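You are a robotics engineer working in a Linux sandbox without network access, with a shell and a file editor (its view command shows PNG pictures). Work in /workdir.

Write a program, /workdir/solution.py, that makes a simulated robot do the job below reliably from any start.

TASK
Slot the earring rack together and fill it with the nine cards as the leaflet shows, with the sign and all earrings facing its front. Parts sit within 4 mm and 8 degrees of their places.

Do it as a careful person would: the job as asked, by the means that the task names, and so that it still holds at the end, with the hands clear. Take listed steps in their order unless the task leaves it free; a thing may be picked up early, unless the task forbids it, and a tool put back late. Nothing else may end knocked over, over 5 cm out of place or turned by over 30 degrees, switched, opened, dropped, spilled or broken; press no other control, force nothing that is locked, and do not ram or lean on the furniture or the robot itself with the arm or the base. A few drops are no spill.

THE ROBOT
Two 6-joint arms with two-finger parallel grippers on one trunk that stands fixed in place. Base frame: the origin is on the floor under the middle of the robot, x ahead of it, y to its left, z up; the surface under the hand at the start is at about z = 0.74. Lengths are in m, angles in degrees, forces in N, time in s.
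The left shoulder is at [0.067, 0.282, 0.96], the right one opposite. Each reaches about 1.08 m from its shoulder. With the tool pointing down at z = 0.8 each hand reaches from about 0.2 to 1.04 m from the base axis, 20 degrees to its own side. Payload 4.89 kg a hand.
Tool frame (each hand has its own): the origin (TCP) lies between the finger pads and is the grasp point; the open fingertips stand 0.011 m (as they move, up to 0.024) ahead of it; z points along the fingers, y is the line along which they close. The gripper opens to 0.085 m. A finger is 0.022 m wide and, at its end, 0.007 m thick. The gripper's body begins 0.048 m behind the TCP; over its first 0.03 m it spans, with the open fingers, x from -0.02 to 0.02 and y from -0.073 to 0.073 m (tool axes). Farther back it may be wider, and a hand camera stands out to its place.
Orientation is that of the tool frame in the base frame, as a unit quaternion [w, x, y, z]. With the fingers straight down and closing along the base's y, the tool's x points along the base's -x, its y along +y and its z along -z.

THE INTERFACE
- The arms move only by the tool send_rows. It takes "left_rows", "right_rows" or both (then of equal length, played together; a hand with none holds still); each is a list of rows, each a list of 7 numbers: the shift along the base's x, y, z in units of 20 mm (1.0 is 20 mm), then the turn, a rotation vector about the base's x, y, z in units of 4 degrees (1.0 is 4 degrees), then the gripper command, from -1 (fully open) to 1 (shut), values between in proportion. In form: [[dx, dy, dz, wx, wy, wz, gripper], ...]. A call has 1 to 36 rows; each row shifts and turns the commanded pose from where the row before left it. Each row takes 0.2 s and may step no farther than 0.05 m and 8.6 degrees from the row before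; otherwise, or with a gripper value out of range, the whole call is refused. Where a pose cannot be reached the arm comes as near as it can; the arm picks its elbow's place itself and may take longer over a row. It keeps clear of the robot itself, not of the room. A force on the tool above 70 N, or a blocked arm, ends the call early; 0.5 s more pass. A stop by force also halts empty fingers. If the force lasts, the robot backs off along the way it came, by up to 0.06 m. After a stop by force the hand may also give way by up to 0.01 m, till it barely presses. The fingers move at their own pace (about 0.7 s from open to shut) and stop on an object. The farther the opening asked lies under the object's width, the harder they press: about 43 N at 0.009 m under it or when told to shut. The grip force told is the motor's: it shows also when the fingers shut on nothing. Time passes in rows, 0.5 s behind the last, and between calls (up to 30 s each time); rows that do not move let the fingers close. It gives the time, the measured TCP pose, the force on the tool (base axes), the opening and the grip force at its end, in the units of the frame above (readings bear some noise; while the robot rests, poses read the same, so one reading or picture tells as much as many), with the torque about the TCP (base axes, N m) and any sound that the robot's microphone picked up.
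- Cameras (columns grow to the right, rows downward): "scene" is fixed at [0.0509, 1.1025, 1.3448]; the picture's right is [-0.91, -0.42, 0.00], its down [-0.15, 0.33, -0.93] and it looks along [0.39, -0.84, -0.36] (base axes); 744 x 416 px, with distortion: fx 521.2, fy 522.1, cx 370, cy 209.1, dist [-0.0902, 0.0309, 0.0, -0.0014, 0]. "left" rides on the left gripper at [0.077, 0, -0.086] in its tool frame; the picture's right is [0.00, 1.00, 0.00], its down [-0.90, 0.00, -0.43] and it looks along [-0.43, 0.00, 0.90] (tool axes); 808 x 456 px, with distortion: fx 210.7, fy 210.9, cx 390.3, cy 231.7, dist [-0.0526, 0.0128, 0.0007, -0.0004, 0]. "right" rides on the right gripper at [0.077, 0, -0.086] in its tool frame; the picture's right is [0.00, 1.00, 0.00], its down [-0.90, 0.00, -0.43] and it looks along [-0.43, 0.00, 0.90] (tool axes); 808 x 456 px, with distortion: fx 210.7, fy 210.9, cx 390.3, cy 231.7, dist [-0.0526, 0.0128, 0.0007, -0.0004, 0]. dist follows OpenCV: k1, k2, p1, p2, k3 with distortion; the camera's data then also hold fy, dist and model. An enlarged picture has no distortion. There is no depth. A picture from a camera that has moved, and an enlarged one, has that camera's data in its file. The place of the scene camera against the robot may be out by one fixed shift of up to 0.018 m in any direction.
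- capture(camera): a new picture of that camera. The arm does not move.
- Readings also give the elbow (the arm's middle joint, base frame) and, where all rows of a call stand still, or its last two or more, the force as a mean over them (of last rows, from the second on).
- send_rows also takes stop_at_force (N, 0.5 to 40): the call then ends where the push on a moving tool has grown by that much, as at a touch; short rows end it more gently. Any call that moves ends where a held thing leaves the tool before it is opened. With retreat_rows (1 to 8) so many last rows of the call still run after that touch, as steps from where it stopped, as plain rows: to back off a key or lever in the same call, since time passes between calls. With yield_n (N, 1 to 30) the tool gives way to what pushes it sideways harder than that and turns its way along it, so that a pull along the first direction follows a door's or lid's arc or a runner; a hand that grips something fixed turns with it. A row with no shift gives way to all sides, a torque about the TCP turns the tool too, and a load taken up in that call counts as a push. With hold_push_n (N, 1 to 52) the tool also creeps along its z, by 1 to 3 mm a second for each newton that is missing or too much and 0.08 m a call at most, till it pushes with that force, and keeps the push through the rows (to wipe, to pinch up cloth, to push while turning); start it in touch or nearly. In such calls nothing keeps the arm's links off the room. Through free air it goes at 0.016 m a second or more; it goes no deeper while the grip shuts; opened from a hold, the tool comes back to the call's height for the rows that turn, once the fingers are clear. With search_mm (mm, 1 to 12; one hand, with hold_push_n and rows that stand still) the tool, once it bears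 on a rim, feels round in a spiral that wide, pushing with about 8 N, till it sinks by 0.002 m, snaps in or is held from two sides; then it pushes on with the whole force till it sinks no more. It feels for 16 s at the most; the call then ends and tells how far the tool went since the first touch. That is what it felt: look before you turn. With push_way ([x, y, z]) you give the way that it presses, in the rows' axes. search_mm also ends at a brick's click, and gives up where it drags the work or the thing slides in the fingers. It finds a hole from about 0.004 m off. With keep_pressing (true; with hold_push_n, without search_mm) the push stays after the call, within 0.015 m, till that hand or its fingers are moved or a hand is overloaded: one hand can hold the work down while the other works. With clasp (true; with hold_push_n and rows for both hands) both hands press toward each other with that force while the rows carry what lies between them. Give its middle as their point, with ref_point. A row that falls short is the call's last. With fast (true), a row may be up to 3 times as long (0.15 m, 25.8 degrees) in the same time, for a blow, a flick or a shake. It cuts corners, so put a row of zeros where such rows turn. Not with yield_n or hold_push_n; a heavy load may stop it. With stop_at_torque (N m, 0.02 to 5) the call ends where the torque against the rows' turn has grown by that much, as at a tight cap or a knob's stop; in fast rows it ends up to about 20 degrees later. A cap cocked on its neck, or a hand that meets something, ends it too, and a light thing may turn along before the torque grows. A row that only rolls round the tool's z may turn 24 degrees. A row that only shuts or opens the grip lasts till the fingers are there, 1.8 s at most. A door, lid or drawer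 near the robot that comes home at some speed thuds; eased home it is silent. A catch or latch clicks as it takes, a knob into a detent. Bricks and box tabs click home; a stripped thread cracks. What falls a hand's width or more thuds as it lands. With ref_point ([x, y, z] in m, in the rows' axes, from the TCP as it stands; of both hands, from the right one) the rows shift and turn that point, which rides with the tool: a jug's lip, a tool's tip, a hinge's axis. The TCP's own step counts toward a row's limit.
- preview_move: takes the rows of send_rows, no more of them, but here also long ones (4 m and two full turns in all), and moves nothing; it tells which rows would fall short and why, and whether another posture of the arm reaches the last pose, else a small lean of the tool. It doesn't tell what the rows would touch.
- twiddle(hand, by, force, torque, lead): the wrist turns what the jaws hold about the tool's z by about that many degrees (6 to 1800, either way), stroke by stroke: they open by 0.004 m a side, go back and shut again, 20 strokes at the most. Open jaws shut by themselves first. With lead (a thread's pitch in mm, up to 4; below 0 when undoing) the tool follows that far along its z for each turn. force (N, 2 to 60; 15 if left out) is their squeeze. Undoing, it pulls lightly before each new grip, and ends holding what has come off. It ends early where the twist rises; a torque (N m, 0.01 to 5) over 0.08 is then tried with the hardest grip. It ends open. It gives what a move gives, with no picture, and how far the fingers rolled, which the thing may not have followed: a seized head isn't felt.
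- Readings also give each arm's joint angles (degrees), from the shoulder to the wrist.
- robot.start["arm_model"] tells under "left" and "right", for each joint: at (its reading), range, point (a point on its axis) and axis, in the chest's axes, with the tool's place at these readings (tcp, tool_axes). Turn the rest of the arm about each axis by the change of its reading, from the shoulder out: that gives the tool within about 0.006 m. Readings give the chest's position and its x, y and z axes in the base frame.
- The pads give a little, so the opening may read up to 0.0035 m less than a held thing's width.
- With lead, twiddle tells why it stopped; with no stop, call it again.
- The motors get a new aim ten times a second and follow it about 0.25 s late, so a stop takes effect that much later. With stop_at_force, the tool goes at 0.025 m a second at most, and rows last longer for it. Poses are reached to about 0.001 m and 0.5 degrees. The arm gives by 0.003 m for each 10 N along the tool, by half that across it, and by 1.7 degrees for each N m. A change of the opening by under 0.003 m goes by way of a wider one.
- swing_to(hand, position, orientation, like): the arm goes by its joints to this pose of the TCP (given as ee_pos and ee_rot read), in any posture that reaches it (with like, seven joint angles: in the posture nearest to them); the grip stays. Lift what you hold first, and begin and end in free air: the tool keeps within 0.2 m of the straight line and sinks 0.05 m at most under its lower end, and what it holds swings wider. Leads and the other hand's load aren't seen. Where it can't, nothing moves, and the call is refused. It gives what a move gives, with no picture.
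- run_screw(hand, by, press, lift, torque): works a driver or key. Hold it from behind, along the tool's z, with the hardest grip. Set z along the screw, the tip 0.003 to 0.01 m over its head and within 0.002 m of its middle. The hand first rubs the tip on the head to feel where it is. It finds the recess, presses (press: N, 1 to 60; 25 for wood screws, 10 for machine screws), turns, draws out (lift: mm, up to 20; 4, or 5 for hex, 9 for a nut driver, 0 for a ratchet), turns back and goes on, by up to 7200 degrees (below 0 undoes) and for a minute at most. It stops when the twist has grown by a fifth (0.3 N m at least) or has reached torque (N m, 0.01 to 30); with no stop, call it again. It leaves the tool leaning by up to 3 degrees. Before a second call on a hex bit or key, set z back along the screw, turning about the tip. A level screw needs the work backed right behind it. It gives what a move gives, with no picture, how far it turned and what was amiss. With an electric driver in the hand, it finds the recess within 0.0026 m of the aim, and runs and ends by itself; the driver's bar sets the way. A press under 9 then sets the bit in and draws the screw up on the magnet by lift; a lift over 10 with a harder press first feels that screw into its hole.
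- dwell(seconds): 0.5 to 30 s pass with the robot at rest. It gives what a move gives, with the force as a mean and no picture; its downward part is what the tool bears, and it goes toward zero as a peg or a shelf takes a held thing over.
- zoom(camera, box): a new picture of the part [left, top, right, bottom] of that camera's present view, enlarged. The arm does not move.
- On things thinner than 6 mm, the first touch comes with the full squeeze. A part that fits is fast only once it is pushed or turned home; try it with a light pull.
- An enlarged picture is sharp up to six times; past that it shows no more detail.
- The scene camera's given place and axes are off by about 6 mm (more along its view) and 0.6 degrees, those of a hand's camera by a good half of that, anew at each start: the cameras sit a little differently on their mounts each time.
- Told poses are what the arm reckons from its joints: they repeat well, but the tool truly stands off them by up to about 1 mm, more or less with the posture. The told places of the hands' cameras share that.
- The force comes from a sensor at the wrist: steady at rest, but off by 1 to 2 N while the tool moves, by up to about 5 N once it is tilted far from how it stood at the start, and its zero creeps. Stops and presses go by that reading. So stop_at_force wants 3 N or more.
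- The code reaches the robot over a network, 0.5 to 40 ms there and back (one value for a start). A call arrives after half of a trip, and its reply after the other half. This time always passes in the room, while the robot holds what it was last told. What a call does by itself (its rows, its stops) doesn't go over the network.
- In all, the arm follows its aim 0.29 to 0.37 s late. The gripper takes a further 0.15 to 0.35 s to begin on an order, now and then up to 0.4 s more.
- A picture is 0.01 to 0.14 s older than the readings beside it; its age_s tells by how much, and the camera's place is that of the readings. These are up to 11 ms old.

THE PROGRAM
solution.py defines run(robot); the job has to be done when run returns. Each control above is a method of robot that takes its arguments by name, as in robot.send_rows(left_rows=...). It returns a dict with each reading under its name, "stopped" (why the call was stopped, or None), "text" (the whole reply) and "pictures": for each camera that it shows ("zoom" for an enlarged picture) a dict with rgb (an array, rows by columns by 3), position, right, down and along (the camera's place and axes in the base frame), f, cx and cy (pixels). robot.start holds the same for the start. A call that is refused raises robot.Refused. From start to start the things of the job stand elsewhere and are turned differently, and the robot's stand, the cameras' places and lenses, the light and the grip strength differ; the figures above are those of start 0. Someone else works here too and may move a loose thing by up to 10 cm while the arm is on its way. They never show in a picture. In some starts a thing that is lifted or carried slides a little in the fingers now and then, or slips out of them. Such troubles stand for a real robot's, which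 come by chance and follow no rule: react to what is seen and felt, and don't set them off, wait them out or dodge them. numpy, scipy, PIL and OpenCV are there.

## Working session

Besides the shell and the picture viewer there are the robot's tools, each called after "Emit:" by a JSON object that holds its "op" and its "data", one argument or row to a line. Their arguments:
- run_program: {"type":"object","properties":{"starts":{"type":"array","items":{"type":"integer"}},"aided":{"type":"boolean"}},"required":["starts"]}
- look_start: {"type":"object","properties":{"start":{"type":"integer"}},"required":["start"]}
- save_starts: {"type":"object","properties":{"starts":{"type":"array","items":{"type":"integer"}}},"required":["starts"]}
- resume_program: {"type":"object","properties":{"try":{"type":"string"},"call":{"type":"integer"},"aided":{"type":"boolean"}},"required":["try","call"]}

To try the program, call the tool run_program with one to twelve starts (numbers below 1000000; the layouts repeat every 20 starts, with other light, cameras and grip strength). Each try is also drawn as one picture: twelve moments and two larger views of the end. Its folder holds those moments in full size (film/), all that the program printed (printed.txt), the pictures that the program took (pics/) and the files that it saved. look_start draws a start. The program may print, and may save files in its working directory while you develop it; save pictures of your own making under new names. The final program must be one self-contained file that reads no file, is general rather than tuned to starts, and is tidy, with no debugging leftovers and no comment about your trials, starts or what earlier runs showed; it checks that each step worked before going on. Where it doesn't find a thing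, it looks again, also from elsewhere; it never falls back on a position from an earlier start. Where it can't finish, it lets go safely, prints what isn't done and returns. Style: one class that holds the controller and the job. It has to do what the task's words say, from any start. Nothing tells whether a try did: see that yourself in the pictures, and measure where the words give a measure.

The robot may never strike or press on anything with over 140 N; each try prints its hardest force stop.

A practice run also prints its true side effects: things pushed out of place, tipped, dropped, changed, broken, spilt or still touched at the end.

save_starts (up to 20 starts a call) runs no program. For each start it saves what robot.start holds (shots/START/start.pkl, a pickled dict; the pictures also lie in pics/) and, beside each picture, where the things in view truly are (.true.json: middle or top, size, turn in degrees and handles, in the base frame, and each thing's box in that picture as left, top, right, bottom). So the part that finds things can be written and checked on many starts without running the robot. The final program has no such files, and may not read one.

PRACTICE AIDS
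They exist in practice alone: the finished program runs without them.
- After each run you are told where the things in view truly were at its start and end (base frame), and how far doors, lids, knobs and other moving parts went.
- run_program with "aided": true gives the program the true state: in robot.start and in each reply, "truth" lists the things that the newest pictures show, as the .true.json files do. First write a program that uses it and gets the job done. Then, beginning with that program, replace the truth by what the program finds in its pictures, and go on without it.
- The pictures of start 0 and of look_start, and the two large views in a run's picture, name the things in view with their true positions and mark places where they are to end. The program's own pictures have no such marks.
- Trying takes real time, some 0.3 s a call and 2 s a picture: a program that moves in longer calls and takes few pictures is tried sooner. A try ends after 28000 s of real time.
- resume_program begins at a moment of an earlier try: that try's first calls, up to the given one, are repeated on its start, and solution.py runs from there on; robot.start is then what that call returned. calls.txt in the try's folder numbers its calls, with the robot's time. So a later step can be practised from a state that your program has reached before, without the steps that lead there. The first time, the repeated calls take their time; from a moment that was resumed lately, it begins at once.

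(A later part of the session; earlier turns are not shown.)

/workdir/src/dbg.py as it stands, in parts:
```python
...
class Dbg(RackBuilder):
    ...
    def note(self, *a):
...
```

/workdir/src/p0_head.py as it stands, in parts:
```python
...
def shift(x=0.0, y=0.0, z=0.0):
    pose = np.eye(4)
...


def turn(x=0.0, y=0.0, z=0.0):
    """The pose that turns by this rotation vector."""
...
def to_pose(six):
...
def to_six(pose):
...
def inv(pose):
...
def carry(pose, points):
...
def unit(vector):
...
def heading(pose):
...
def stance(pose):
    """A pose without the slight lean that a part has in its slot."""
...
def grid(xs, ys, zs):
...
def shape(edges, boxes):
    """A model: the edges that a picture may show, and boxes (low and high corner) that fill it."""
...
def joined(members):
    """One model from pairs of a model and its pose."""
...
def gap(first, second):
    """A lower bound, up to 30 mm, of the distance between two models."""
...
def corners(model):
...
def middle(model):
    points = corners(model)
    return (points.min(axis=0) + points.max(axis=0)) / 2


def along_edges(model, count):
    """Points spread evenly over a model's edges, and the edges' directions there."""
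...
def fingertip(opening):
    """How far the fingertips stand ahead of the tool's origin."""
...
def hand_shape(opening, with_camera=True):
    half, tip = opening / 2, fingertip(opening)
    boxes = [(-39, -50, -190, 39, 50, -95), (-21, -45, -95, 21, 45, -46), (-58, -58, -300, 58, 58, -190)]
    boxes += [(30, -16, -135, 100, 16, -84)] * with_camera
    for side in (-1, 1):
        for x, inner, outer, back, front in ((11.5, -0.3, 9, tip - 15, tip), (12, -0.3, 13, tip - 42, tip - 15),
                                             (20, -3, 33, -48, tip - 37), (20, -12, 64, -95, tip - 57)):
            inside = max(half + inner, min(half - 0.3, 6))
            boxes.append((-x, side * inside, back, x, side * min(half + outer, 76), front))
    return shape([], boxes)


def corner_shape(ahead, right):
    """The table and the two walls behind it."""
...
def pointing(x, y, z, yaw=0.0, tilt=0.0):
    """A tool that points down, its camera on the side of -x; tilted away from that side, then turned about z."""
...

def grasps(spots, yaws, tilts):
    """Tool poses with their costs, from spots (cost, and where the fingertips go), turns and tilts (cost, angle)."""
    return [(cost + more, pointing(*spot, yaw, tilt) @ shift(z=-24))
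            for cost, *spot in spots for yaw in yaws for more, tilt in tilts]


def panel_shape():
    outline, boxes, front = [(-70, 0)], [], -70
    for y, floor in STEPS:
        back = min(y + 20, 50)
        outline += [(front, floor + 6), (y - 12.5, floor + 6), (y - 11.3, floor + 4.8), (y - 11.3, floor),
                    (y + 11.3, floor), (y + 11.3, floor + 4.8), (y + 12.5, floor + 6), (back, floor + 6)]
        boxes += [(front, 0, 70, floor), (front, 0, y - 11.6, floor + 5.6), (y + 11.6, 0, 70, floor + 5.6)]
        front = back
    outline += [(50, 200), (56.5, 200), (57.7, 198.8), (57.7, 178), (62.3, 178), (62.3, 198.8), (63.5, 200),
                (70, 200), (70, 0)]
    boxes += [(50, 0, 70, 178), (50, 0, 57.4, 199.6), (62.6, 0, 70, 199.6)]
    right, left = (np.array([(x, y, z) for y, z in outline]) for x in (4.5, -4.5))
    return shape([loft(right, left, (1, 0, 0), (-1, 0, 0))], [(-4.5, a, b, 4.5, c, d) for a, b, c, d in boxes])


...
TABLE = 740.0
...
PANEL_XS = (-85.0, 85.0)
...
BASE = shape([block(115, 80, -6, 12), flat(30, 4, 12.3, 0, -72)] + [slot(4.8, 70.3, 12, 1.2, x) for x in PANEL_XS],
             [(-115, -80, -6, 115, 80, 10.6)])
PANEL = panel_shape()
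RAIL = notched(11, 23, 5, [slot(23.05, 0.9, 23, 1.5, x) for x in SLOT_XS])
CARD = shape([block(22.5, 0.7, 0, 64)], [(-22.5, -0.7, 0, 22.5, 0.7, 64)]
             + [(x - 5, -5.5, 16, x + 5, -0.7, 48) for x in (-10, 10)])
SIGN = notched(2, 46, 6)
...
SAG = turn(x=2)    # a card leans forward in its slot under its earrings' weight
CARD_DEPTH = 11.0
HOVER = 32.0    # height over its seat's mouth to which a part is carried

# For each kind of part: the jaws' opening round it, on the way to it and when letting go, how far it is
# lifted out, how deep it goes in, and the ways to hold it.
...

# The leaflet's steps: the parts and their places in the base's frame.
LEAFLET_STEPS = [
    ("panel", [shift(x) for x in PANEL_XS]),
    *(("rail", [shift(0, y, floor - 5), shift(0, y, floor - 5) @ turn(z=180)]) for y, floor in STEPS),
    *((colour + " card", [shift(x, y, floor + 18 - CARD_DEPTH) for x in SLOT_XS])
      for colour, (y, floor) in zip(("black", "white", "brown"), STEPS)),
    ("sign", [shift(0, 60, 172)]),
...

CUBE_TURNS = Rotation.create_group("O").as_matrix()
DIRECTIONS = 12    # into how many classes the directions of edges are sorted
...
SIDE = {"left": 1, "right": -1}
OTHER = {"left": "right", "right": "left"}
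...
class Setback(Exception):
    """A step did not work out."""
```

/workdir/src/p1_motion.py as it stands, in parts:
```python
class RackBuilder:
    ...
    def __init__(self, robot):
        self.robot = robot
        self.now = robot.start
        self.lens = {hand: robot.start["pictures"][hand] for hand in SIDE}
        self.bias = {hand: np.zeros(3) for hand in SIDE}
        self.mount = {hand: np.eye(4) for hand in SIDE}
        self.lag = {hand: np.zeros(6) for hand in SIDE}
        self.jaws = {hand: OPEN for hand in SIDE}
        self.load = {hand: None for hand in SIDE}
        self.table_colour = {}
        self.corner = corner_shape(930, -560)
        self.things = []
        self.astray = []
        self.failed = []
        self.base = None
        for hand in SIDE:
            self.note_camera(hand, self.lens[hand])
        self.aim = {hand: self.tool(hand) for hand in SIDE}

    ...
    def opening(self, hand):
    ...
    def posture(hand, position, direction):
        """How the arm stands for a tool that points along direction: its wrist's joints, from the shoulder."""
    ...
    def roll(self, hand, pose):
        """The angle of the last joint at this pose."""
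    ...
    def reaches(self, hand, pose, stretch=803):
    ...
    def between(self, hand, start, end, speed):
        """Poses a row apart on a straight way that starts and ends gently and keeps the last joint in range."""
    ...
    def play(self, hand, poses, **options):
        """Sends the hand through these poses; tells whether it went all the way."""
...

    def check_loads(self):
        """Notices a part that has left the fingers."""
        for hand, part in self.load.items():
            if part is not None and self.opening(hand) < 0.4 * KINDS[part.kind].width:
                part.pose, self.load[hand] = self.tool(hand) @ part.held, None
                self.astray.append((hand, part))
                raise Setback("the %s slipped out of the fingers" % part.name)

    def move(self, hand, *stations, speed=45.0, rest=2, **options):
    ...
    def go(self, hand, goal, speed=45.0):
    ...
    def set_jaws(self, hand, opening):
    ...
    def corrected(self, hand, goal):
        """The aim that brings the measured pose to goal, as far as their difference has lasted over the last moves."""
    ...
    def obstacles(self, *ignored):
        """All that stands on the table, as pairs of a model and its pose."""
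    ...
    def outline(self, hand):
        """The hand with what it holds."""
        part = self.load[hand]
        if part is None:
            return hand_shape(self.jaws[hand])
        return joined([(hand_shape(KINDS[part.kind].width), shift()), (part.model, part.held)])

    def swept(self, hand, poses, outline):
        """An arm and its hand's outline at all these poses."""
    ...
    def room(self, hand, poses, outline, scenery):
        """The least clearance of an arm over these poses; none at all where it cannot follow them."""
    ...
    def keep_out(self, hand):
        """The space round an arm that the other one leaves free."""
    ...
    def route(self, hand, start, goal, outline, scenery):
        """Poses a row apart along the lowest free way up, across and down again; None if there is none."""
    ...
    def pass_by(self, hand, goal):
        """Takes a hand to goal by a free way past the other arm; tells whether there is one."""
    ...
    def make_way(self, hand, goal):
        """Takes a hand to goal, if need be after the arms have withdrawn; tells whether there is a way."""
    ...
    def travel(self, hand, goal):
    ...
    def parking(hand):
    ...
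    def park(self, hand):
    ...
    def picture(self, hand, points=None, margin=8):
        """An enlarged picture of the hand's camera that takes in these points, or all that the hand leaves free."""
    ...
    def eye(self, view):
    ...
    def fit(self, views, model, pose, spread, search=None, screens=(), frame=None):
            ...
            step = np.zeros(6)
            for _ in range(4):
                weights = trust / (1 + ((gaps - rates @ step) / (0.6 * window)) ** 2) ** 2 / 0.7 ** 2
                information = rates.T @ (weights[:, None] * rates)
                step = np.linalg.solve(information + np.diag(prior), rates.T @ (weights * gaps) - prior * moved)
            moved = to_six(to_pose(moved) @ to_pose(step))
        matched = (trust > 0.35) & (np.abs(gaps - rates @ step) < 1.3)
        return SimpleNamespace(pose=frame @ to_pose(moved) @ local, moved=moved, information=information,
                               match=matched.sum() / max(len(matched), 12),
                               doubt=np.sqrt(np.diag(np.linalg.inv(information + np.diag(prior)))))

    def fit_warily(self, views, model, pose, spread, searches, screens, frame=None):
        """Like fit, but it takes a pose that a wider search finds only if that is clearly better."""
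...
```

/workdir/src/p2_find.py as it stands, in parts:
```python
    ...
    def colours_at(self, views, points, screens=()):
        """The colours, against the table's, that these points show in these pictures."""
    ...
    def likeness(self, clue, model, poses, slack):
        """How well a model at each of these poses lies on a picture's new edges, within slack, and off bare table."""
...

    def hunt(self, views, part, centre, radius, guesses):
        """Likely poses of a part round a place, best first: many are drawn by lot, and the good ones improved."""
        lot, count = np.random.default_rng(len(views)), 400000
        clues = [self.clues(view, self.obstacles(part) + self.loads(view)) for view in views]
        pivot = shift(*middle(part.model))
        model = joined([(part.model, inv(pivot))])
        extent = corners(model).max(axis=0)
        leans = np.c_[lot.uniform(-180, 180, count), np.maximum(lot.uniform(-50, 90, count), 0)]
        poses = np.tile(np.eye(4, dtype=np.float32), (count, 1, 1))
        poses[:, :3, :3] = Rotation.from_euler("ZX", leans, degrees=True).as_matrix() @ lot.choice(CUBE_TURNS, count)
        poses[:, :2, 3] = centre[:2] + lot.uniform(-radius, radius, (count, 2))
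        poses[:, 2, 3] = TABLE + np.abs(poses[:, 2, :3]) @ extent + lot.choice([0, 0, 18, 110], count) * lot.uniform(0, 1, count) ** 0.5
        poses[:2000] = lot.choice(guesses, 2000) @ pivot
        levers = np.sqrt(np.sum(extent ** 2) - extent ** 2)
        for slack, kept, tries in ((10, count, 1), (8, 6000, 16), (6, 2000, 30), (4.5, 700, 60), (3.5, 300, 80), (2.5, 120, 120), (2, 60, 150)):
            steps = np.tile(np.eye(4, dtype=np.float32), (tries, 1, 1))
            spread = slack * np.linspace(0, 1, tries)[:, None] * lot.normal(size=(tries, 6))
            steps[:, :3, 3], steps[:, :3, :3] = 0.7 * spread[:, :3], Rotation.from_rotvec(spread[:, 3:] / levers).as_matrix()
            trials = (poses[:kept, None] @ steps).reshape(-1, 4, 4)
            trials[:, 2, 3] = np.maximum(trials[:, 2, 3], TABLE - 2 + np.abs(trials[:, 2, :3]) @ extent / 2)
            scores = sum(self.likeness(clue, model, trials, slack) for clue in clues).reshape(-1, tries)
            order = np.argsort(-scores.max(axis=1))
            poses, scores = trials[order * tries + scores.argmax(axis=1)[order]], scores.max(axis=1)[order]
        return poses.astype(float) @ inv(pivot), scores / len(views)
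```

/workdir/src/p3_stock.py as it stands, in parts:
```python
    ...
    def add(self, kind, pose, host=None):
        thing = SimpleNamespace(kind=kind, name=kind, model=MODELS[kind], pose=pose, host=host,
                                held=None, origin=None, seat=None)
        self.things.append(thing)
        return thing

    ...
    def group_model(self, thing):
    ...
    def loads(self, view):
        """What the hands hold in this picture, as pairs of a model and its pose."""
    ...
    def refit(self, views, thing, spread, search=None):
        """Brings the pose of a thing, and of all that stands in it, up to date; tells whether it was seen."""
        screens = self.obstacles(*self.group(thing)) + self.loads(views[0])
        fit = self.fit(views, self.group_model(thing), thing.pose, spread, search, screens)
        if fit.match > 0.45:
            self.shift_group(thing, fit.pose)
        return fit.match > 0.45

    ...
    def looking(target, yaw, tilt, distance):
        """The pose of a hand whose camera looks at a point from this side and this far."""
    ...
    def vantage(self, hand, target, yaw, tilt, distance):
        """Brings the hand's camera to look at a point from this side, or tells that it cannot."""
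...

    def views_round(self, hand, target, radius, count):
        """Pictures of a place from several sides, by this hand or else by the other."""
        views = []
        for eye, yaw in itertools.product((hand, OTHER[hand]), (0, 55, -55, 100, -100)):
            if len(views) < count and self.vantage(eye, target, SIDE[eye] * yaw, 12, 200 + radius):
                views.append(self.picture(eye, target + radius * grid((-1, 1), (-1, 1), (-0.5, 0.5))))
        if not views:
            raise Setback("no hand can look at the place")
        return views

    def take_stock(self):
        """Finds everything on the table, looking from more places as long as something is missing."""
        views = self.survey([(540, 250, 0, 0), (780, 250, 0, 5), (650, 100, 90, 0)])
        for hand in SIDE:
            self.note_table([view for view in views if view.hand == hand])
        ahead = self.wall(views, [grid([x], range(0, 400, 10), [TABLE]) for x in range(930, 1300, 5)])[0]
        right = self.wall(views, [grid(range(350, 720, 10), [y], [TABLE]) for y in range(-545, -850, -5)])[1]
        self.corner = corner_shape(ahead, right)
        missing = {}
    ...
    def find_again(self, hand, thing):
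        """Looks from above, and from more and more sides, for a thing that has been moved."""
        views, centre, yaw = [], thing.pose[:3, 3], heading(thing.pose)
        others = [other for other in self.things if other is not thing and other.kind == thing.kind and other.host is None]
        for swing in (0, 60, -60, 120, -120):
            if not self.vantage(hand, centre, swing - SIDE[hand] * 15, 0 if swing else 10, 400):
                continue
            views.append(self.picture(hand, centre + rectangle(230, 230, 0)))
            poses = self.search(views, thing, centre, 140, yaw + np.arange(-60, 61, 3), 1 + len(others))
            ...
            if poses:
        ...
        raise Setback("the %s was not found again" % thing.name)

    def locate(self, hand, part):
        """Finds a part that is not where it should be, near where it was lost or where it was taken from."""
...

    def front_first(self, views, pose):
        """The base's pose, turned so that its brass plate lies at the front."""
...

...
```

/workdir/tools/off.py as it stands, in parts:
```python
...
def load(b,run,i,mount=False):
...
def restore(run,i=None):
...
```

View /workdir/view/a.jpg

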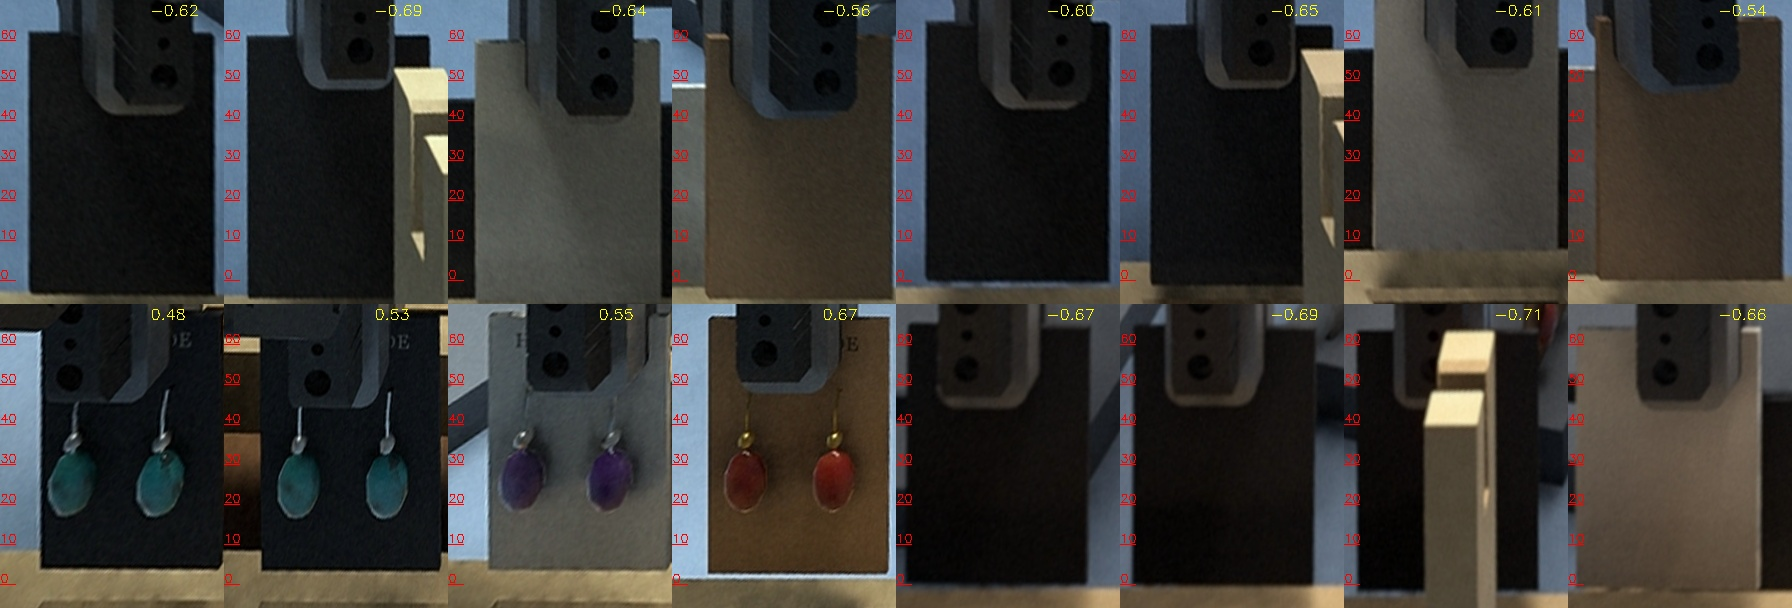

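```bash
cd /workdir/tools && cat > t_drop.py <<'E'
from off import *
import collections
D=collections.defaultdict(list)
for run in sorted(glob.glob('/workdir/runs/010_start*')):
    run=run.split('/')[-1]; n=len(glob.glob(f'/workdir/runs/{run}/v*.pkl'))
    if n<30: continue
    for i in range(20,n,3):
        b,v=restore(run,i)
        for t in b.things:
            if t.kind not in('card','sign') or t.host is None or t.name=='card': continue
            c=-t.pose[:3,1]@unit(b.eye(v)[:3,3]-t.pose[:3,3])
            if abs(c)<0.35 or np.linalg.norm(b.eye(v)[:3,3]-t.pose[:3,3])>450: continue
            pose=t.pose if c>0 else t.pose@turn(z=180)
            sc=b.obstacles(t)+b.loads(v)
            sets={'drop':grid((-12,-10,10,12),[-3],(22,25,28)),'mirror':grid((-12,-10,10,12),[-3],(36,39,42))} if t.kind=='card' else {'drop':grid(range(-88,89,16),[-2],(14,32))}
            for k,P in sets.items():
                f=b.colours_at([v],carry(pose,P),sc)
                if len(f)>=6: D[t.name,k if c>0 else 'back'].append(np.median(f,axis=0))
for k,v in sorted(D.items()):
    v=np.array(v); print(k,len(v),*[np.percentile(v[:,j],[5,25,50,75,95]) for j in range(3)])
E
python3 t_drop.py
```

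```text
('black card', 'back') 30 [0.07 0.21 0.36 0.49 0.6 ] [-0.03 -0.01 -0.    0.01  0.03] [-2.26 -1.98 -1.81 -1.66 -1.59]
('black card', 'drop') 8 [-0.66 -0.65 -0.59 -0.44 -0.43] [0.31 0.32 0.41 0.43 0.45] [-0.78 -0.68 -0.45 -0.3  -0.25]
('black card', 'mirror') 8 [0.07 0.1  0.12 0.22 0.29] [0.   0.01 0.01 0.02 0.02] [-1.16 -0.97 -0.82 -0.77 -0.65]
('brown card', 'back') 25 [0.65 0.74 0.78 0.89 1.02] [0.02 0.02 0.03 0.03 0.04] [-1.22 -1.09 -0.97 -0.79 -0.68]
('brown card', 'drop') 7 [1.21 1.44 1.47 1.52 1.56] [-0.41 -0.4  -0.4  -0.38 -0.35] [-1.57 -1.54 -1.24 -1.2  -1.16]
('brown card', 'mirror') 7 [0.87 0.88 0.89 0.96 0.99] [0.08 0.09 0.1  0.11 0.11] [-0.85 -0.72 -0.7  -0.66 -0.64]
('sign', 'drop') 17 [-0.04 -0.    0.01  0.04  0.17] [0.15 0.19 0.2  0.21 0.23] [-1.48 -1.34 -1.22 -1.14 -1.07]
('white card', 'back') 19 [0.2  0.28 0.31 0.34 0.35] [-0.01 -0.    0.    0.01  0.02] [-0.98 -0.88 -0.73 -0.56 -0.35]
('white card', 'drop') 8 [-0.03  0.02  0.03  0.1   0.14] [-0.51 -0.44 -0.39 -0.36 -0.32] [-1.42 -1.36 -1.24 -1.14 -0.88]
('white card', 'mirror') 8 [0.28 0.28 0.29 0.35 0.37] [-0.   -0.    0.    0.01  0.01] [-0.77 -0.69 -0.57 -0.31 -0.27]
```

```bash
cd /workdir && python3 - <<'E'
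p='src/p0_head.py'; s=open(p).read()
def rep(a,b):
    global s
    assert s.count(a)==1,(s.count(a),a); s=s.replace(a,b)
rep('''    points = corners(model)
    return (points.min(axis=0) + points.max(axis=0)) / 2
''','''    ends = model.edges[:, :2].reshape(-1, 3)
    return (ends.min(axis=0) + ends.max(axis=0)) / 2


def extent(model):
    return model.edges[:, :2].reshape(-1, 3).max(axis=0) - middle(model)
''')
rep('''        for x, inner, outer, back, front in ((11.5, -0.3, 9, tip - 15, tip), (12, -0.3, 13, tip - 42, tip - 15),
                                             (20, -3, 33, -48, tip - 37), (20, -12, 64, -95, tip - 57)):
            inside = max(half + inner, min(half - 0.3, 6))
            boxes.append((-x, side * inside, back, x, side * min(half + outer, 76), front))
''','''        for x, inner, outer, back, front in (
                (11.5, -0.3, half + 9, tip - 15, tip), (12, -0.3, half + 13, tip - 42, tip - 15),
                (20, -3, half + 33, -48, tip - 37), (20, -12, 0.7 * half + 48, -95, tip - 57), (20, -12, 0.3 * half + 64, -95, tip - 70)):
            boxes.append((-x, side * max(half + inner, min(half - 0.3, 6)), back, x, side * outer, front))
''')
old=s[s.index('def grasps(spots'):s.index('def panel_shape')]
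rep(old,'''def grasps(width, opening, spots, yaws, tilts):
    """Ways to hold an upright part from above: at spots (cost, and where the fingertips go), with tilts (cost, angle)."""
    return [SimpleNamespace(cost=cost + more, pose=pointing(*spot, yaw, tilt) @ shift(z=-24), width=width, opening=opening, shut=0)
            for cost, *spot in spots for yaw in yaws for more, tilt in tilts]


def pinches(model, axis, width, opening, spots, depth, cost=0, shut=0):
    """Ways to hold a part from any side: the fingers close along one of its axes, their tips this deep past a spot."""
    frame = {"x": turn(z=90), "y": shift(), "z": turn(x=90)}[axis]
    poses = [shift(*spot) @ frame @ turn(y=angle) @ turn(z=flip) @ shift(z=depth - fingertip(width))
             for spot in spots for angle in range(0, 360, 15) for flip in (0, 180)]
    return [SimpleNamespace(cost=cost, pose=pose, width=width, opening=opening, shut=shut)
            for pose in poses if gap(joined([(hand_shape(width + 1), pose)]), model) > 0]


''')
rep("[(x - 5, -5.5, 16, x + 5, -0.7, 48) for x in (-10, 10)])","[(x - 5, -5.1, 16, x + 5, -0.7, 38) for x in (-11, 11)])")
old=s[s.index("# For each kind of part: the jaws'"):s.index("# The leaflet's steps")]
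rep(old,'''RELEASE = 10.0    # by how much the fingers open to let a part go

# For each kind of part: how far it is lifted out, how deep it goes in, where its front is vividly coloured, the
# ways to hold it for putting it in, and further ways to take it up when it has fallen.
SLIGHT_TILTS = [(abs(tilt) / 5, tilt) for tilt in (0, 10, -10, 20, -20)]
KINDS = {
    "panel": SimpleNamespace(
        lift=45, depth=12, marks=grid([], [], []),
        grasps=grasps(9, 30, [(0, 0, -6, 33), (3, 0, 34, 63), (4, 0, -46, 18)], [90],
                      [(abs(tilt - 15) / 8, tilt) for tilt in range(5, 60, 10)])
        + grasps(9, 30, [(8, 0, 60, 166)], (90, -90), [(abs(tilt) / 8, tilt) for tilt in range(-30, 31, 15)]),
        pinches=pinches(PANEL, "x", 9, 26, [(0, -52, 16), (0, 0, 16), (0, 52, 16), (0, 55, 75), (0, 60, 120), (0, 60, 170)], 5)
        + pinches(PANEL, "y", 20, 36, [(0, 60, 116), (0, 60, 150)], 3.3)),
    "rail": SimpleNamespace(
        lift=45, depth=6, marks=grid([], [], []),
        grasps=grasps(22, 42, [(0, 0, 0, 7), (3, 25, 0, 7), (3, -25, 0, 7)], (0, 180), SLIGHT_TILTS),
        pinches=pinches(RAIL, "y", 22, 38, grid((-50, 50), [0], [11.5]), 3) + pinches(RAIL, "z", 23, 38, grid((-50, 50), [0], [11.5]), 3)
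        + pinches(RAIL, "y", 22, 38, grid((-95, 0, 95), [0], [11.5]), 3, 4) + pinches(RAIL, "z", 23, 38, grid((-95, 0, 95), [0], [11.5]), 3, 4)),
    "card": SimpleNamespace(
        lift=38, depth=CARD_DEPTH, marks=grid((-12, -10, 10, 12), [-5.3], (22, 25, 28)),
        grasps=grasps(1.4, 17, [(0, 0, 0, 50), (1, 8, 0, 50), (1, -8, 0, 50)], (0, 180), SLIGHT_TILTS),
        pinches=pinches(CARD, "y", 1.4, 13, grid((-14, 0, 14), [0], (7, 57)), 3)
        + pinches(CARD, "x", 32, 39, [(0, -3, 26)], 2.1, 4, 26)),
    "sign": SimpleNamespace(
        lift=48, depth=22, marks=grid(range(-88, 89, 16), [-2.2], (14, 32)),
        grasps=grasps(4, 24, [(0, -10, 0, 23)], [0], SLIGHT_TILTS) + grasps(4, 24, [(0, 10, 0, 23)], [180], SLIGHT_TILTS),
        pinches=pinches(SIGN, "y", 4, 20, grid((-95, -50, 50, 95), [0], [23]), -5)
        + pinches(SIGN, "z", 46, 58, grid((-45, 45), [0], [23]), 1.7, 2)),
}

''')
open(p,'w').write(s)

p='src/p1_motion.py'; s=open(p).read()
rep('''            if part is not None and self.opening(hand) < 0.4 * KINDS[part.kind].width:
                part.pose, self.load[hand] = self.tool(hand) @ part.held, None
                self.astray.append((hand, part))
                raise Setback("the %s slipped out of the fingers" % part.name)
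''','''            if part is not None and not self.holds(hand, part.grasp):
                part.pose, part.astray, self.load[hand] = self.tool(hand) @ part.held, True, None
                self.set_jaws(hand, part.grasp.opening)
                raise Setback("the %s slipped out of the fingers" % part.name)
''')
rep('''    def check_loads(self):''','''    def holds(self, hand, grasp):
        return self.opening(hand) > grasp.shut + 0.35 * (grasp.width - grasp.shut)

    def check_loads(self):''')
rep("hand_shape(KINDS[part.kind].width), shift()), (part.model, part.held)","hand_shape(part.grasp.width), shift()), (part.model, part.held)")
rep("        self.astray = []\n","")
rep('''        self.corner = corner_shape(930, -560)
''','''        self.corner = corner_shape(930, -560)
        self.lot = np.random.default_rng(0)
''')
rep('''                               match=matched.sum() / max(len(matched), 12),
''','''                               match=matched.sum() / max(len(matched), 12), samples=len(matched),
''')
open(p,'w').write(s)

p='src/p2_find.py'; s=open(p).read()
old=s[s.index("    def hunt(self"):]
rep(old,'''    def hunt(self, views, part, centre, radius, guesses):
        """The likeliest poses of a part round a place, with their scores: many are drawn by lot, the good ones improved."""
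        lot, count = self.lot, 400000
        clues = [self.clues(view, self.obstacles(part)) for view in views]
        pivot, half = shift(*middle(part.model)), extent(part.model)
        model = joined([(part.model, inv(pivot))])
        leans = np.c_[lot.uniform(-180, 180, count), np.maximum(lot.uniform(-50, 90, count), 0)]
        poses = np.tile(np.eye(4, dtype=np.float32), (count, 1, 1))
        poses[:, :3, :3] = Rotation.from_euler("ZX", leans, degrees=True).as_matrix() @ lot.choice(CUBE_TURNS, count)[:, :3, :3]
        poses[:, :2, 3] = centre[:2] + lot.uniform(-radius, radius, (count, 2))
        poses[:, 2, 3] = TABLE + np.abs(poses[:, 2, :3]) @ half + lot.choice([4, 4, 24, 110], count) * lot.uniform(0, 1, count)
        poses[:200] = lot.choice(guesses, 200) @ pivot
        levers = np.sqrt(np.sum(half ** 2) - half ** 2)
        for slack, kept, tries in ((10, count, 1), (8, 8000, 16), (6, 3000, 30), (4.5, 1000, 60), (3.5, 400, 80), (2.5, 200, 120), (2, 100, 150)):
            steps = np.tile(np.eye(4, dtype=np.float32), (tries, 1, 1))
            spread = slack * np.linspace(0, 1, tries)[:, None] * lot.normal(size=(tries, 6))
            steps[:, :3, 3], steps[:, :3, :3] = 0.7 * spread[:, :3], Rotation.from_rotvec(spread[:, 3:] / levers).as_matrix()
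            trials = (poses[:kept, None] @ steps).reshape(-1, 4, 4)
            trials[:, 2, 3] = np.maximum(trials[:, 2, 3], TABLE - 2 + np.abs(trials[:, 2, :3]) @ half)
            scores = sum(self.likeness(clue, model, trials, slack) for clue in clues).reshape(-1, tries) / len(views)
            order = np.argsort(-scores.max(axis=1))
            poses, scores = trials[order * tries + scores.argmax(axis=1)[order]], scores.max(axis=1)[order]
        apart = [k for k in range(len(poses)) if np.all(np.linalg.norm(poses[:k, :3, 3] - poses[k, :3, 3], axis=1) > 3)]
        return [(to_pose(to_six(poses[k])) @ inv(pivot), scores[k]) for k in apart[:6]]

    def facing(self, views, part, pose):
        """From 1 if the colours of a part's front show where this pose puts them to -1 if not; 0 if they are hidden."""
        found = self.colours_at(views, carry(pose, KINDS[part.kind].marks), [(part.model, pose), *self.obstacles(part)])
        return np.sum(np.sign(np.abs(found[:, 1] - found[:, 0] / 7) - 0.13)) / max(len(found), 10)

    def best_turn(self, views, part, pose, former):
        """Of the ways to turn a part over within its outline, the one that its edges and colours bear out best."""
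        pivot, half = shift(*middle(part.model)), extent(part.model)
        turns = [pose @ pivot @ way @ inv(pivot) for way in CUBE_TURNS if np.allclose(np.abs(way[:3, :3]) @ half, half, atol=1)]
        fits = [self.fit(views, part.model, turned, (1, 1, 1, 2, 2, 2), None, self.obstacles(part), pose @ pivot) for turned in turns]
        most = max(fit.samples for fit in fits) + 1
        merits = [(fit.match - 0.4) * fit.samples / most + 0.3 * self.facing(views, part, fit.pose)
                  + 0.002 * np.sum(fit.pose[:3, :3] * former[:3, :3]) for fit in fits]
        self.note("TURNS", np.array(merits), np.array([fit.match for fit in fits]))
        return fits[int(np.argmax(merits))].pose

''')
open(p,'w').write(s)
p='src/p0_head.py'; s=open(p).read()
rep('CUBE_TURNS = Rotation.create_group("O").as_matrix()','CUBE_TURNS = np.array([turn(*vector) for vector in Rotation.create_group("O").as_rotvec(degrees=True)])')
open(p,'w').write(s)

p='src/p3_stock.py'; s=open(p).read()
rep("held=None, origin=None, seat=None)","grasp=None, held=None, origin=None, seat=None, astray=False, sure=True)")
rep("thing.pose, spread, search, screens)","thing.pose, spread, search, screens, shift(*thing.pose[:3, 3]))")
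old=s[s.index("    def views_round("):s.index("    def take_stock(")]
rep(old,'''    def views_round(self, target, radius):
        """Pictures of a place from above and from all sides, by the nearer hand or else by the other."""
        views = []
        for hand in sorted(SIDE, key=lambda hand: -SIDE[hand] * target[1]):
            for yaw, tilt in ((0, 15), (-90, 15), (0, -19), (0, -50), (90, -50), (90, 15), (45, 15), (-45, 15)):
                if len(views) < 5 and self.vantage(hand, target, SIDE[hand] * yaw, tilt, 190 + radius):
                    views.append(self.picture(hand, target + radius * grid((-1, 1), (-1, 1), (-0.3, 0.3))))
        if not views:
            raise Setback("no hand can look at the place")
        for thing in self.things:
            if thing.host is None and not thing.astray and thing.kind != "leaflet":
                self.refit(views, thing, (3, 3, 0.7, 0.1, 0.1, 1.5), (5, 5, 0, 0, 0, 2))
        return views

''')
old=s[s.index("    def locate("):s.index("    def front_first(")]
rep(old,'''    def locate(self, part):
        """Finds a part that has gone astray, in wider and wider circles round the place where it was lost."""
        pivot = shift(*middle(part.model))
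        holder, home = part.origin
        centre, size = np.r_[(part.pose @ pivot)[:2, 3], TABLE + 35], np.linalg.norm(extent(part.model))
        for radius in (75, 150, 260):
            views = self.views_round(centre, radius + 0.7 * size)
            found = [(score, self.fit(views, part.model, pose, (3, 3, 3, 4, 4, 4), None, self.obstacles(part), pose @ pivot))
                     for pose, score in self.hunt(views, part, centre, radius, [part.pose, holder.pose @ home])]
            score, fit = max(found, key=lambda pair: pair[0] + pair[1].match)
            self.note("HUNT", part.name, [(round(float(a), 2), round(float(b.match), 2), (b.pose @ pivot)[:3, 3].round()) for a, b in found[:4]])
            if score > 0.12 and fit.match > 0.55 and score + fit.match > 0.9:
                break
        else:
            raise Setback("the %s was not found again" % part.name)
        part.pose, part.astray = self.best_turn(views, part, fit.pose, part.pose), False
        part.sure = part.pose[2, 2] > 0.97 and (part.kind != "card" or self.facing(views, part, part.pose) > 0.3)
        part.host = holder if holder is not part and np.linalg.norm((part.pose - holder.pose @ home)[:3, 3]) < 12 and part.sure else None
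        self.note("LOCATE", part.name, (part.pose @ pivot)[:3, 3], "y", part.pose[:3, 1], "z", part.pose[:3, 2], part.sure, part.host is not None)

''')
rep('''        """Looks from above, and from more and more sides, for a thing that has been moved."""
''','''        """Looks from above, and from more and more sides, for a thing that has been moved."""
''')
open(p,'w').write(s)
E
git -C /workdir status 2>/dev/null | head -1; cat > src/p4_job.py <<'E'
    # ------------------------------------------------------------------ taking a part

    @staticmethod
    def backed(pose, length):
        """A tool pose drawn back and up in the plane between its fingers."""
        return shift(*(length * unit([0, 0, 1] - pose[2, 1] * pose[:3, 1]))) @ pose

    def fits_hand(self, hand, pose, opening, rise, scenery):
        """Whether the hand has room at this pose, and on the way up from it."""
        poses = [self.backed(pose, length) for length in np.linspace(0, rise, 5)]
        return all(self.reaches(hand, pose) for pose in poses) and self.room(hand, poses, hand_shape(opening), scenery) > 2.5

    def strain(self, hand, pose):
        """How unhandy a pose is: far on the other arm's side, at a stretch, or with the wrist wound up."""
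        span = self.posture(hand, pose[:3, 3], pose[:3, 2]).span
        return max(-SIDE[hand] * pose[1, 3], 0) / 40 + max(span - 770, 0) / 12 + max(abs(self.roll(hand, pose)) - 140, 0) / 10

    def distrust(self, hand, grasp):
        """A cost for what has already gone wrong with this hand and this grasp."""
        return sum(3 + 12 * (tried is grasp) for side, tried in self.failed if side == hand)

    def can_take(self, hand, part, grasp):
        """Whether a hand can get to a part, and round it with its fingertips just clear of what the part rests on."""
        pose, lift = stance(part.pose) @ grasp.pose, KINDS[part.kind].lift
        return (self.fits_hand(hand, shift(z=2.5) @ pose, grasp.opening, lift, self.scenery(part))
                and self.route(hand, self.parking(hand), self.backed(pose, lift), hand_shape(grasp.opening), self.scenery()))

    def fits_seat(self, hand, part, grip, width, seat):
        """Whether a hand that holds a part at this pose has room to put it into this seat from above."""
        return grip[2, 2] < -0.5 and abs(grip[2, 1]) < 0.1 and self.fits_hand(
            hand, self.base.pose @ seat @ grip, width + RELEASE, KINDS[part.kind].depth + HOVER, self.scenery(part))

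    def can_deliver(self, hand, part, grip, width, seat, start):
        """Whether a hand that holds a part at this pose can bring it from start to its seat, and get away."""
        scenery = self.scenery(part)
        hover = shift(z=KINDS[part.kind].depth + HOVER) @ self.base.pose @ seat @ grip
        laden = joined([(hand_shape(width), shift()), (part.model, inv(grip))])
        filled = joined([(scenery, shift()), (part.model, self.base.pose @ seat)])
        return (self.fits_seat(hand, part, grip, width, seat) and self.route(hand, start, hover, laden, scenery)
                and self.route(hand, hover, self.parking(hand), hand_shape(width + RELEASE), filled))

    def plan(self, parts, seats):
        """The handiest way for one hand to bring one of these parts to one of these seats: hand, part and grasp."""
        kind = KINDS[parts[0].kind]
        options = []
        for hand, part, grasp, seat in itertools.product(SIDE, parts, kind.grasps, seats):
            strains = (self.strain(hand, shift(z=kind.lift) @ pose @ grasp.pose) for pose in (stance(part.pose), self.base.pose @ seat))
            options.append((grasp.cost + sum(strains) + self.distrust(hand, grasp), hand, part, grasp, seat))
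        for _, hand, part, grasp, seat in sorted(options, key=lambda option: option[0]):
            lifted = shift(z=kind.lift) @ stance(part.pose) @ grasp.pose
            if (lifted[2, 2] < -0.5 and gap(joined([(hand_shape(50), grasp.pose)]), part.model) > 3
                    and self.fits_seat(hand, part, grasp.pose, grasp.width, seat) and self.can_take(hand, part, grasp)
                    and self.can_deliver(hand, part, grasp.pose, grasp.width, seat, lifted)):
                return hand, part, grasp
        return None

    def plan_pinch(self, part):
        """The handiest way to get hold of a part in any way at all: hand, part and grasp."""
        options = []
        for hand, grasp in itertools.product(SIDE, KINDS[part.kind].pinches):
            pose = part.pose @ grasp.pose
            if pose[2, 2] < -0.55:
                options.append((grasp.cost + 10 * pose[2, 2] + self.strain(hand, pose) + self.distrust(hand, grasp), hand, grasp))
        return next(((hand, part, grasp) for _, hand, grasp in sorted(options, key=lambda option: option[0])
                     if self.can_take(hand, part, grasp)), None)

    def grip(self, hand, part, grasp):
        """Shuts the fingers on a part, and takes it for the hand's load if they hold it."""
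        self.set_jaws(hand, grasp.shut)
        if not self.holds(hand, grasp) or self.opening(hand) > grasp.width + 7:
            self.set_jaws(hand, grasp.opening)
            return False
        slip = to_six(inv(self.tool(hand)) @ stance(part.pose) @ grasp.pose) * [1, 0, 1, 0, 1, 0]
        part.grasp, part.held, part.host = grasp, to_pose(slip) @ inv(grasp.pose), None
        self.load[hand], self.load[OTHER[hand]] = part, None
        return True

    def pick(self, hand, part, grasp):
        lift, holder = KINDS[part.kind].lift, part.host or part
        self.jaws[hand] = grasp.opening
        self.travel(hand, self.backed(stance(part.pose) @ grasp.pose, lift))
        view = self.picture(hand, carry(holder.pose, corners(self.group_model(holder))))
        if not self.refit([view], holder, (3, 3, 0.7, 0.1, 0.1, 1.5), (5, 5, 0, 0, 0, 2)) and holder.origin is None:
            self.find_again(hand, holder)
            raise Setback("the %s was not where it had been" % part.name)
        part.origin = part.origin or (holder, inv(holder.pose) @ part.pose)
        aim = self.corrected(hand, stance(part.pose) @ grasp.pose)
        arrived = self.move(hand, self.backed(aim, lift - 6), aim, speed=7, rest=1, stop_at_force=7)
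        arrived = arrived or np.linalg.norm((self.tool(hand) - aim)[:3, 3]) < 2.5
        if arrived and self.grip(hand, part, grasp):
            ways = [shift(z=lift) @ self.aim[hand], self.backed(self.aim[hand], lift)]
            rooms = [self.room(hand, self.between(hand, self.aim[hand], way, 8)[2:], self.outline(hand), self.scenery()) for way in ways]
            if self.move(hand, ways[int(np.argmax(rooms))], speed=12, rest=0, stop_at_force=14):
                return
            self.let_go(hand, self.tool(hand) @ part.held)
        else:
            self.go(hand, self.backed(aim, lift), speed=15)
        self.failed.append((hand, grasp))
        part.host, part.astray = None, True
        raise Setback("the %s could not be taken" % part.name)

    def let_go(self, hand, pose):
        """Opens the fingers round the held part, which now rests at this pose, and draws them up."""
        part, self.load[hand] = self.load[hand], None
        part.pose = pose
        self.set_jaws(hand, part.grasp.width + RELEASE)
        self.go(hand, self.backed(self.aim[hand], KINDS[part.kind].depth + HOVER), speed=15)

    # ------------------------------------------------------------------ parts that lie where no hand gets hold of them

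    @staticmethod
    def tipped(card, side, angle):
        """The pose of a card that lay face down, tipped over its earring towards one side, then over its edge."""
        over_earring, over_edge = shift(16 * side, -5.1), shift(22.5 * side, -0.7)
        return (card @ over_earring @ turn(z=-side * min(angle, SEESAW)) @ inv(over_earring)
                @ over_edge @ turn(z=-side * max(angle - SEESAW, 0)) @ inv(over_edge))

    def plan_tipping(self, card, pose, margin=2.5):
        """For a card face down at this pose: the hand that presses one edge down, its poses, and the other's grasp."""
        scenery = self.scenery(card)
        lean = SEESAW + 6
        for hand, flip in itertools.product(SIDE, (0, 180)):
            side, other = np.sign(pose[1, 0]) * SIDE[hand], OTHER[hand]
            finger = (pose @ turn(z=-side * (lean + 2)) @ shift(x=-7.5 * side) @ turn(x=90) @ turn(z=90 + flip) @ shift(z=-24))
            spots = [carry(self.tipped(pose, side, angle), [19.3 * side, 0.7, 32]) for angle in np.linspace(0, SEESAW, 4)]
            presses = [shift(*(spot - pose[:3, 3])) @ finger for spot in spots]
            if self.room(hand, [shift(z=z + margin) @ presses[0] for z in (0, 20, 40)], hand_shape(0), scenery) < 2.5:
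                continue
            for grasp in KINDS["card"].edge_pinches:
                goal = self.tipped(pose, side, lean) @ grasp.pose
                way = [goal @ shift(z=-length) for length in (0, 30, 60)]
                if (grasp.pose[0, 2] * side > 0 and self.reaches(other, goal) and self.reaches(hand, presses[0])
                        and self.room(other, way, hand_shape(grasp.opening), scenery) > 2.5
                        and self.room(other, way, hand_shape(grasp.opening), self.swept(hand, presses[-1:], hand_shape(0))) > 4):
                    return SimpleNamespace(hand=hand, side=side, presses=presses, grasp=grasp, lean=lean)
        return None

    def tip_up(self, card, tipping):
        """Presses a face-down card's edge to the table with one hand and takes the rising edge with the other."""
        hand, other, grasp, lying = tipping.hand, OTHER[tipping.hand], tipping.grasp, card.pose
        pivot = shift(*middle(CARD))
        self.jaws[hand], self.jaws[other] = 0, grasp.opening
        self.travel(other, self.tipped(lying, tipping.side, tipping.lean) @ grasp.pose @ shift(z=-STAND_OFF))
        if not self.pass_by(hand, shift(z=30) @ tipping.presses[0]):
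            raise Setback("the %s hand has no free way" % hand)
        points = carry(lying @ pivot, grid(*[(-45, 45)] * 3))
        self.refit([self.picture(hand, points)], card, (2, 2, 0.3, 0.05, 0.05, 1), (4, 4, 0, 0, 0, 2))
        presses = [self.corrected(hand, card.pose @ inv(lying) @ press) for press in tipping.presses]
        card.astray = True
        self.go(hand, shift(z=4) @ presses[0], speed=8)
        self.move(hand, *presses, shift(z=-1.2) @ presses[-1], speed=1.5, stop_at_force=5)
        card.pose = self.tipped(card.pose, tipping.side, SEESAW)
        fit = self.fit_warily([self.picture(other, points), self.picture(hand, points)], CARD, card.pose, (2, 2, 2, 2, 2, 5),
                              ((5, 5, 0, 0, 0, 12),), self.obstacles(card), card.pose @ shift(22.5 * tipping.side, 0, 32))
        self.note("TIPPED", fit.match, fit.moved)
        taken = False
        if fit.match > 0.5 and abs(fit.moved[5]) < 12:
            edge = shift(22.5 * tipping.side, -0.7)
            card.pose = fit.pose @ edge @ turn(z=-tipping.side * (tipping.lean - SEESAW) - fit.moved[5]) @ inv(edge)
            goal = self.corrected(other, card.pose @ grasp.pose)
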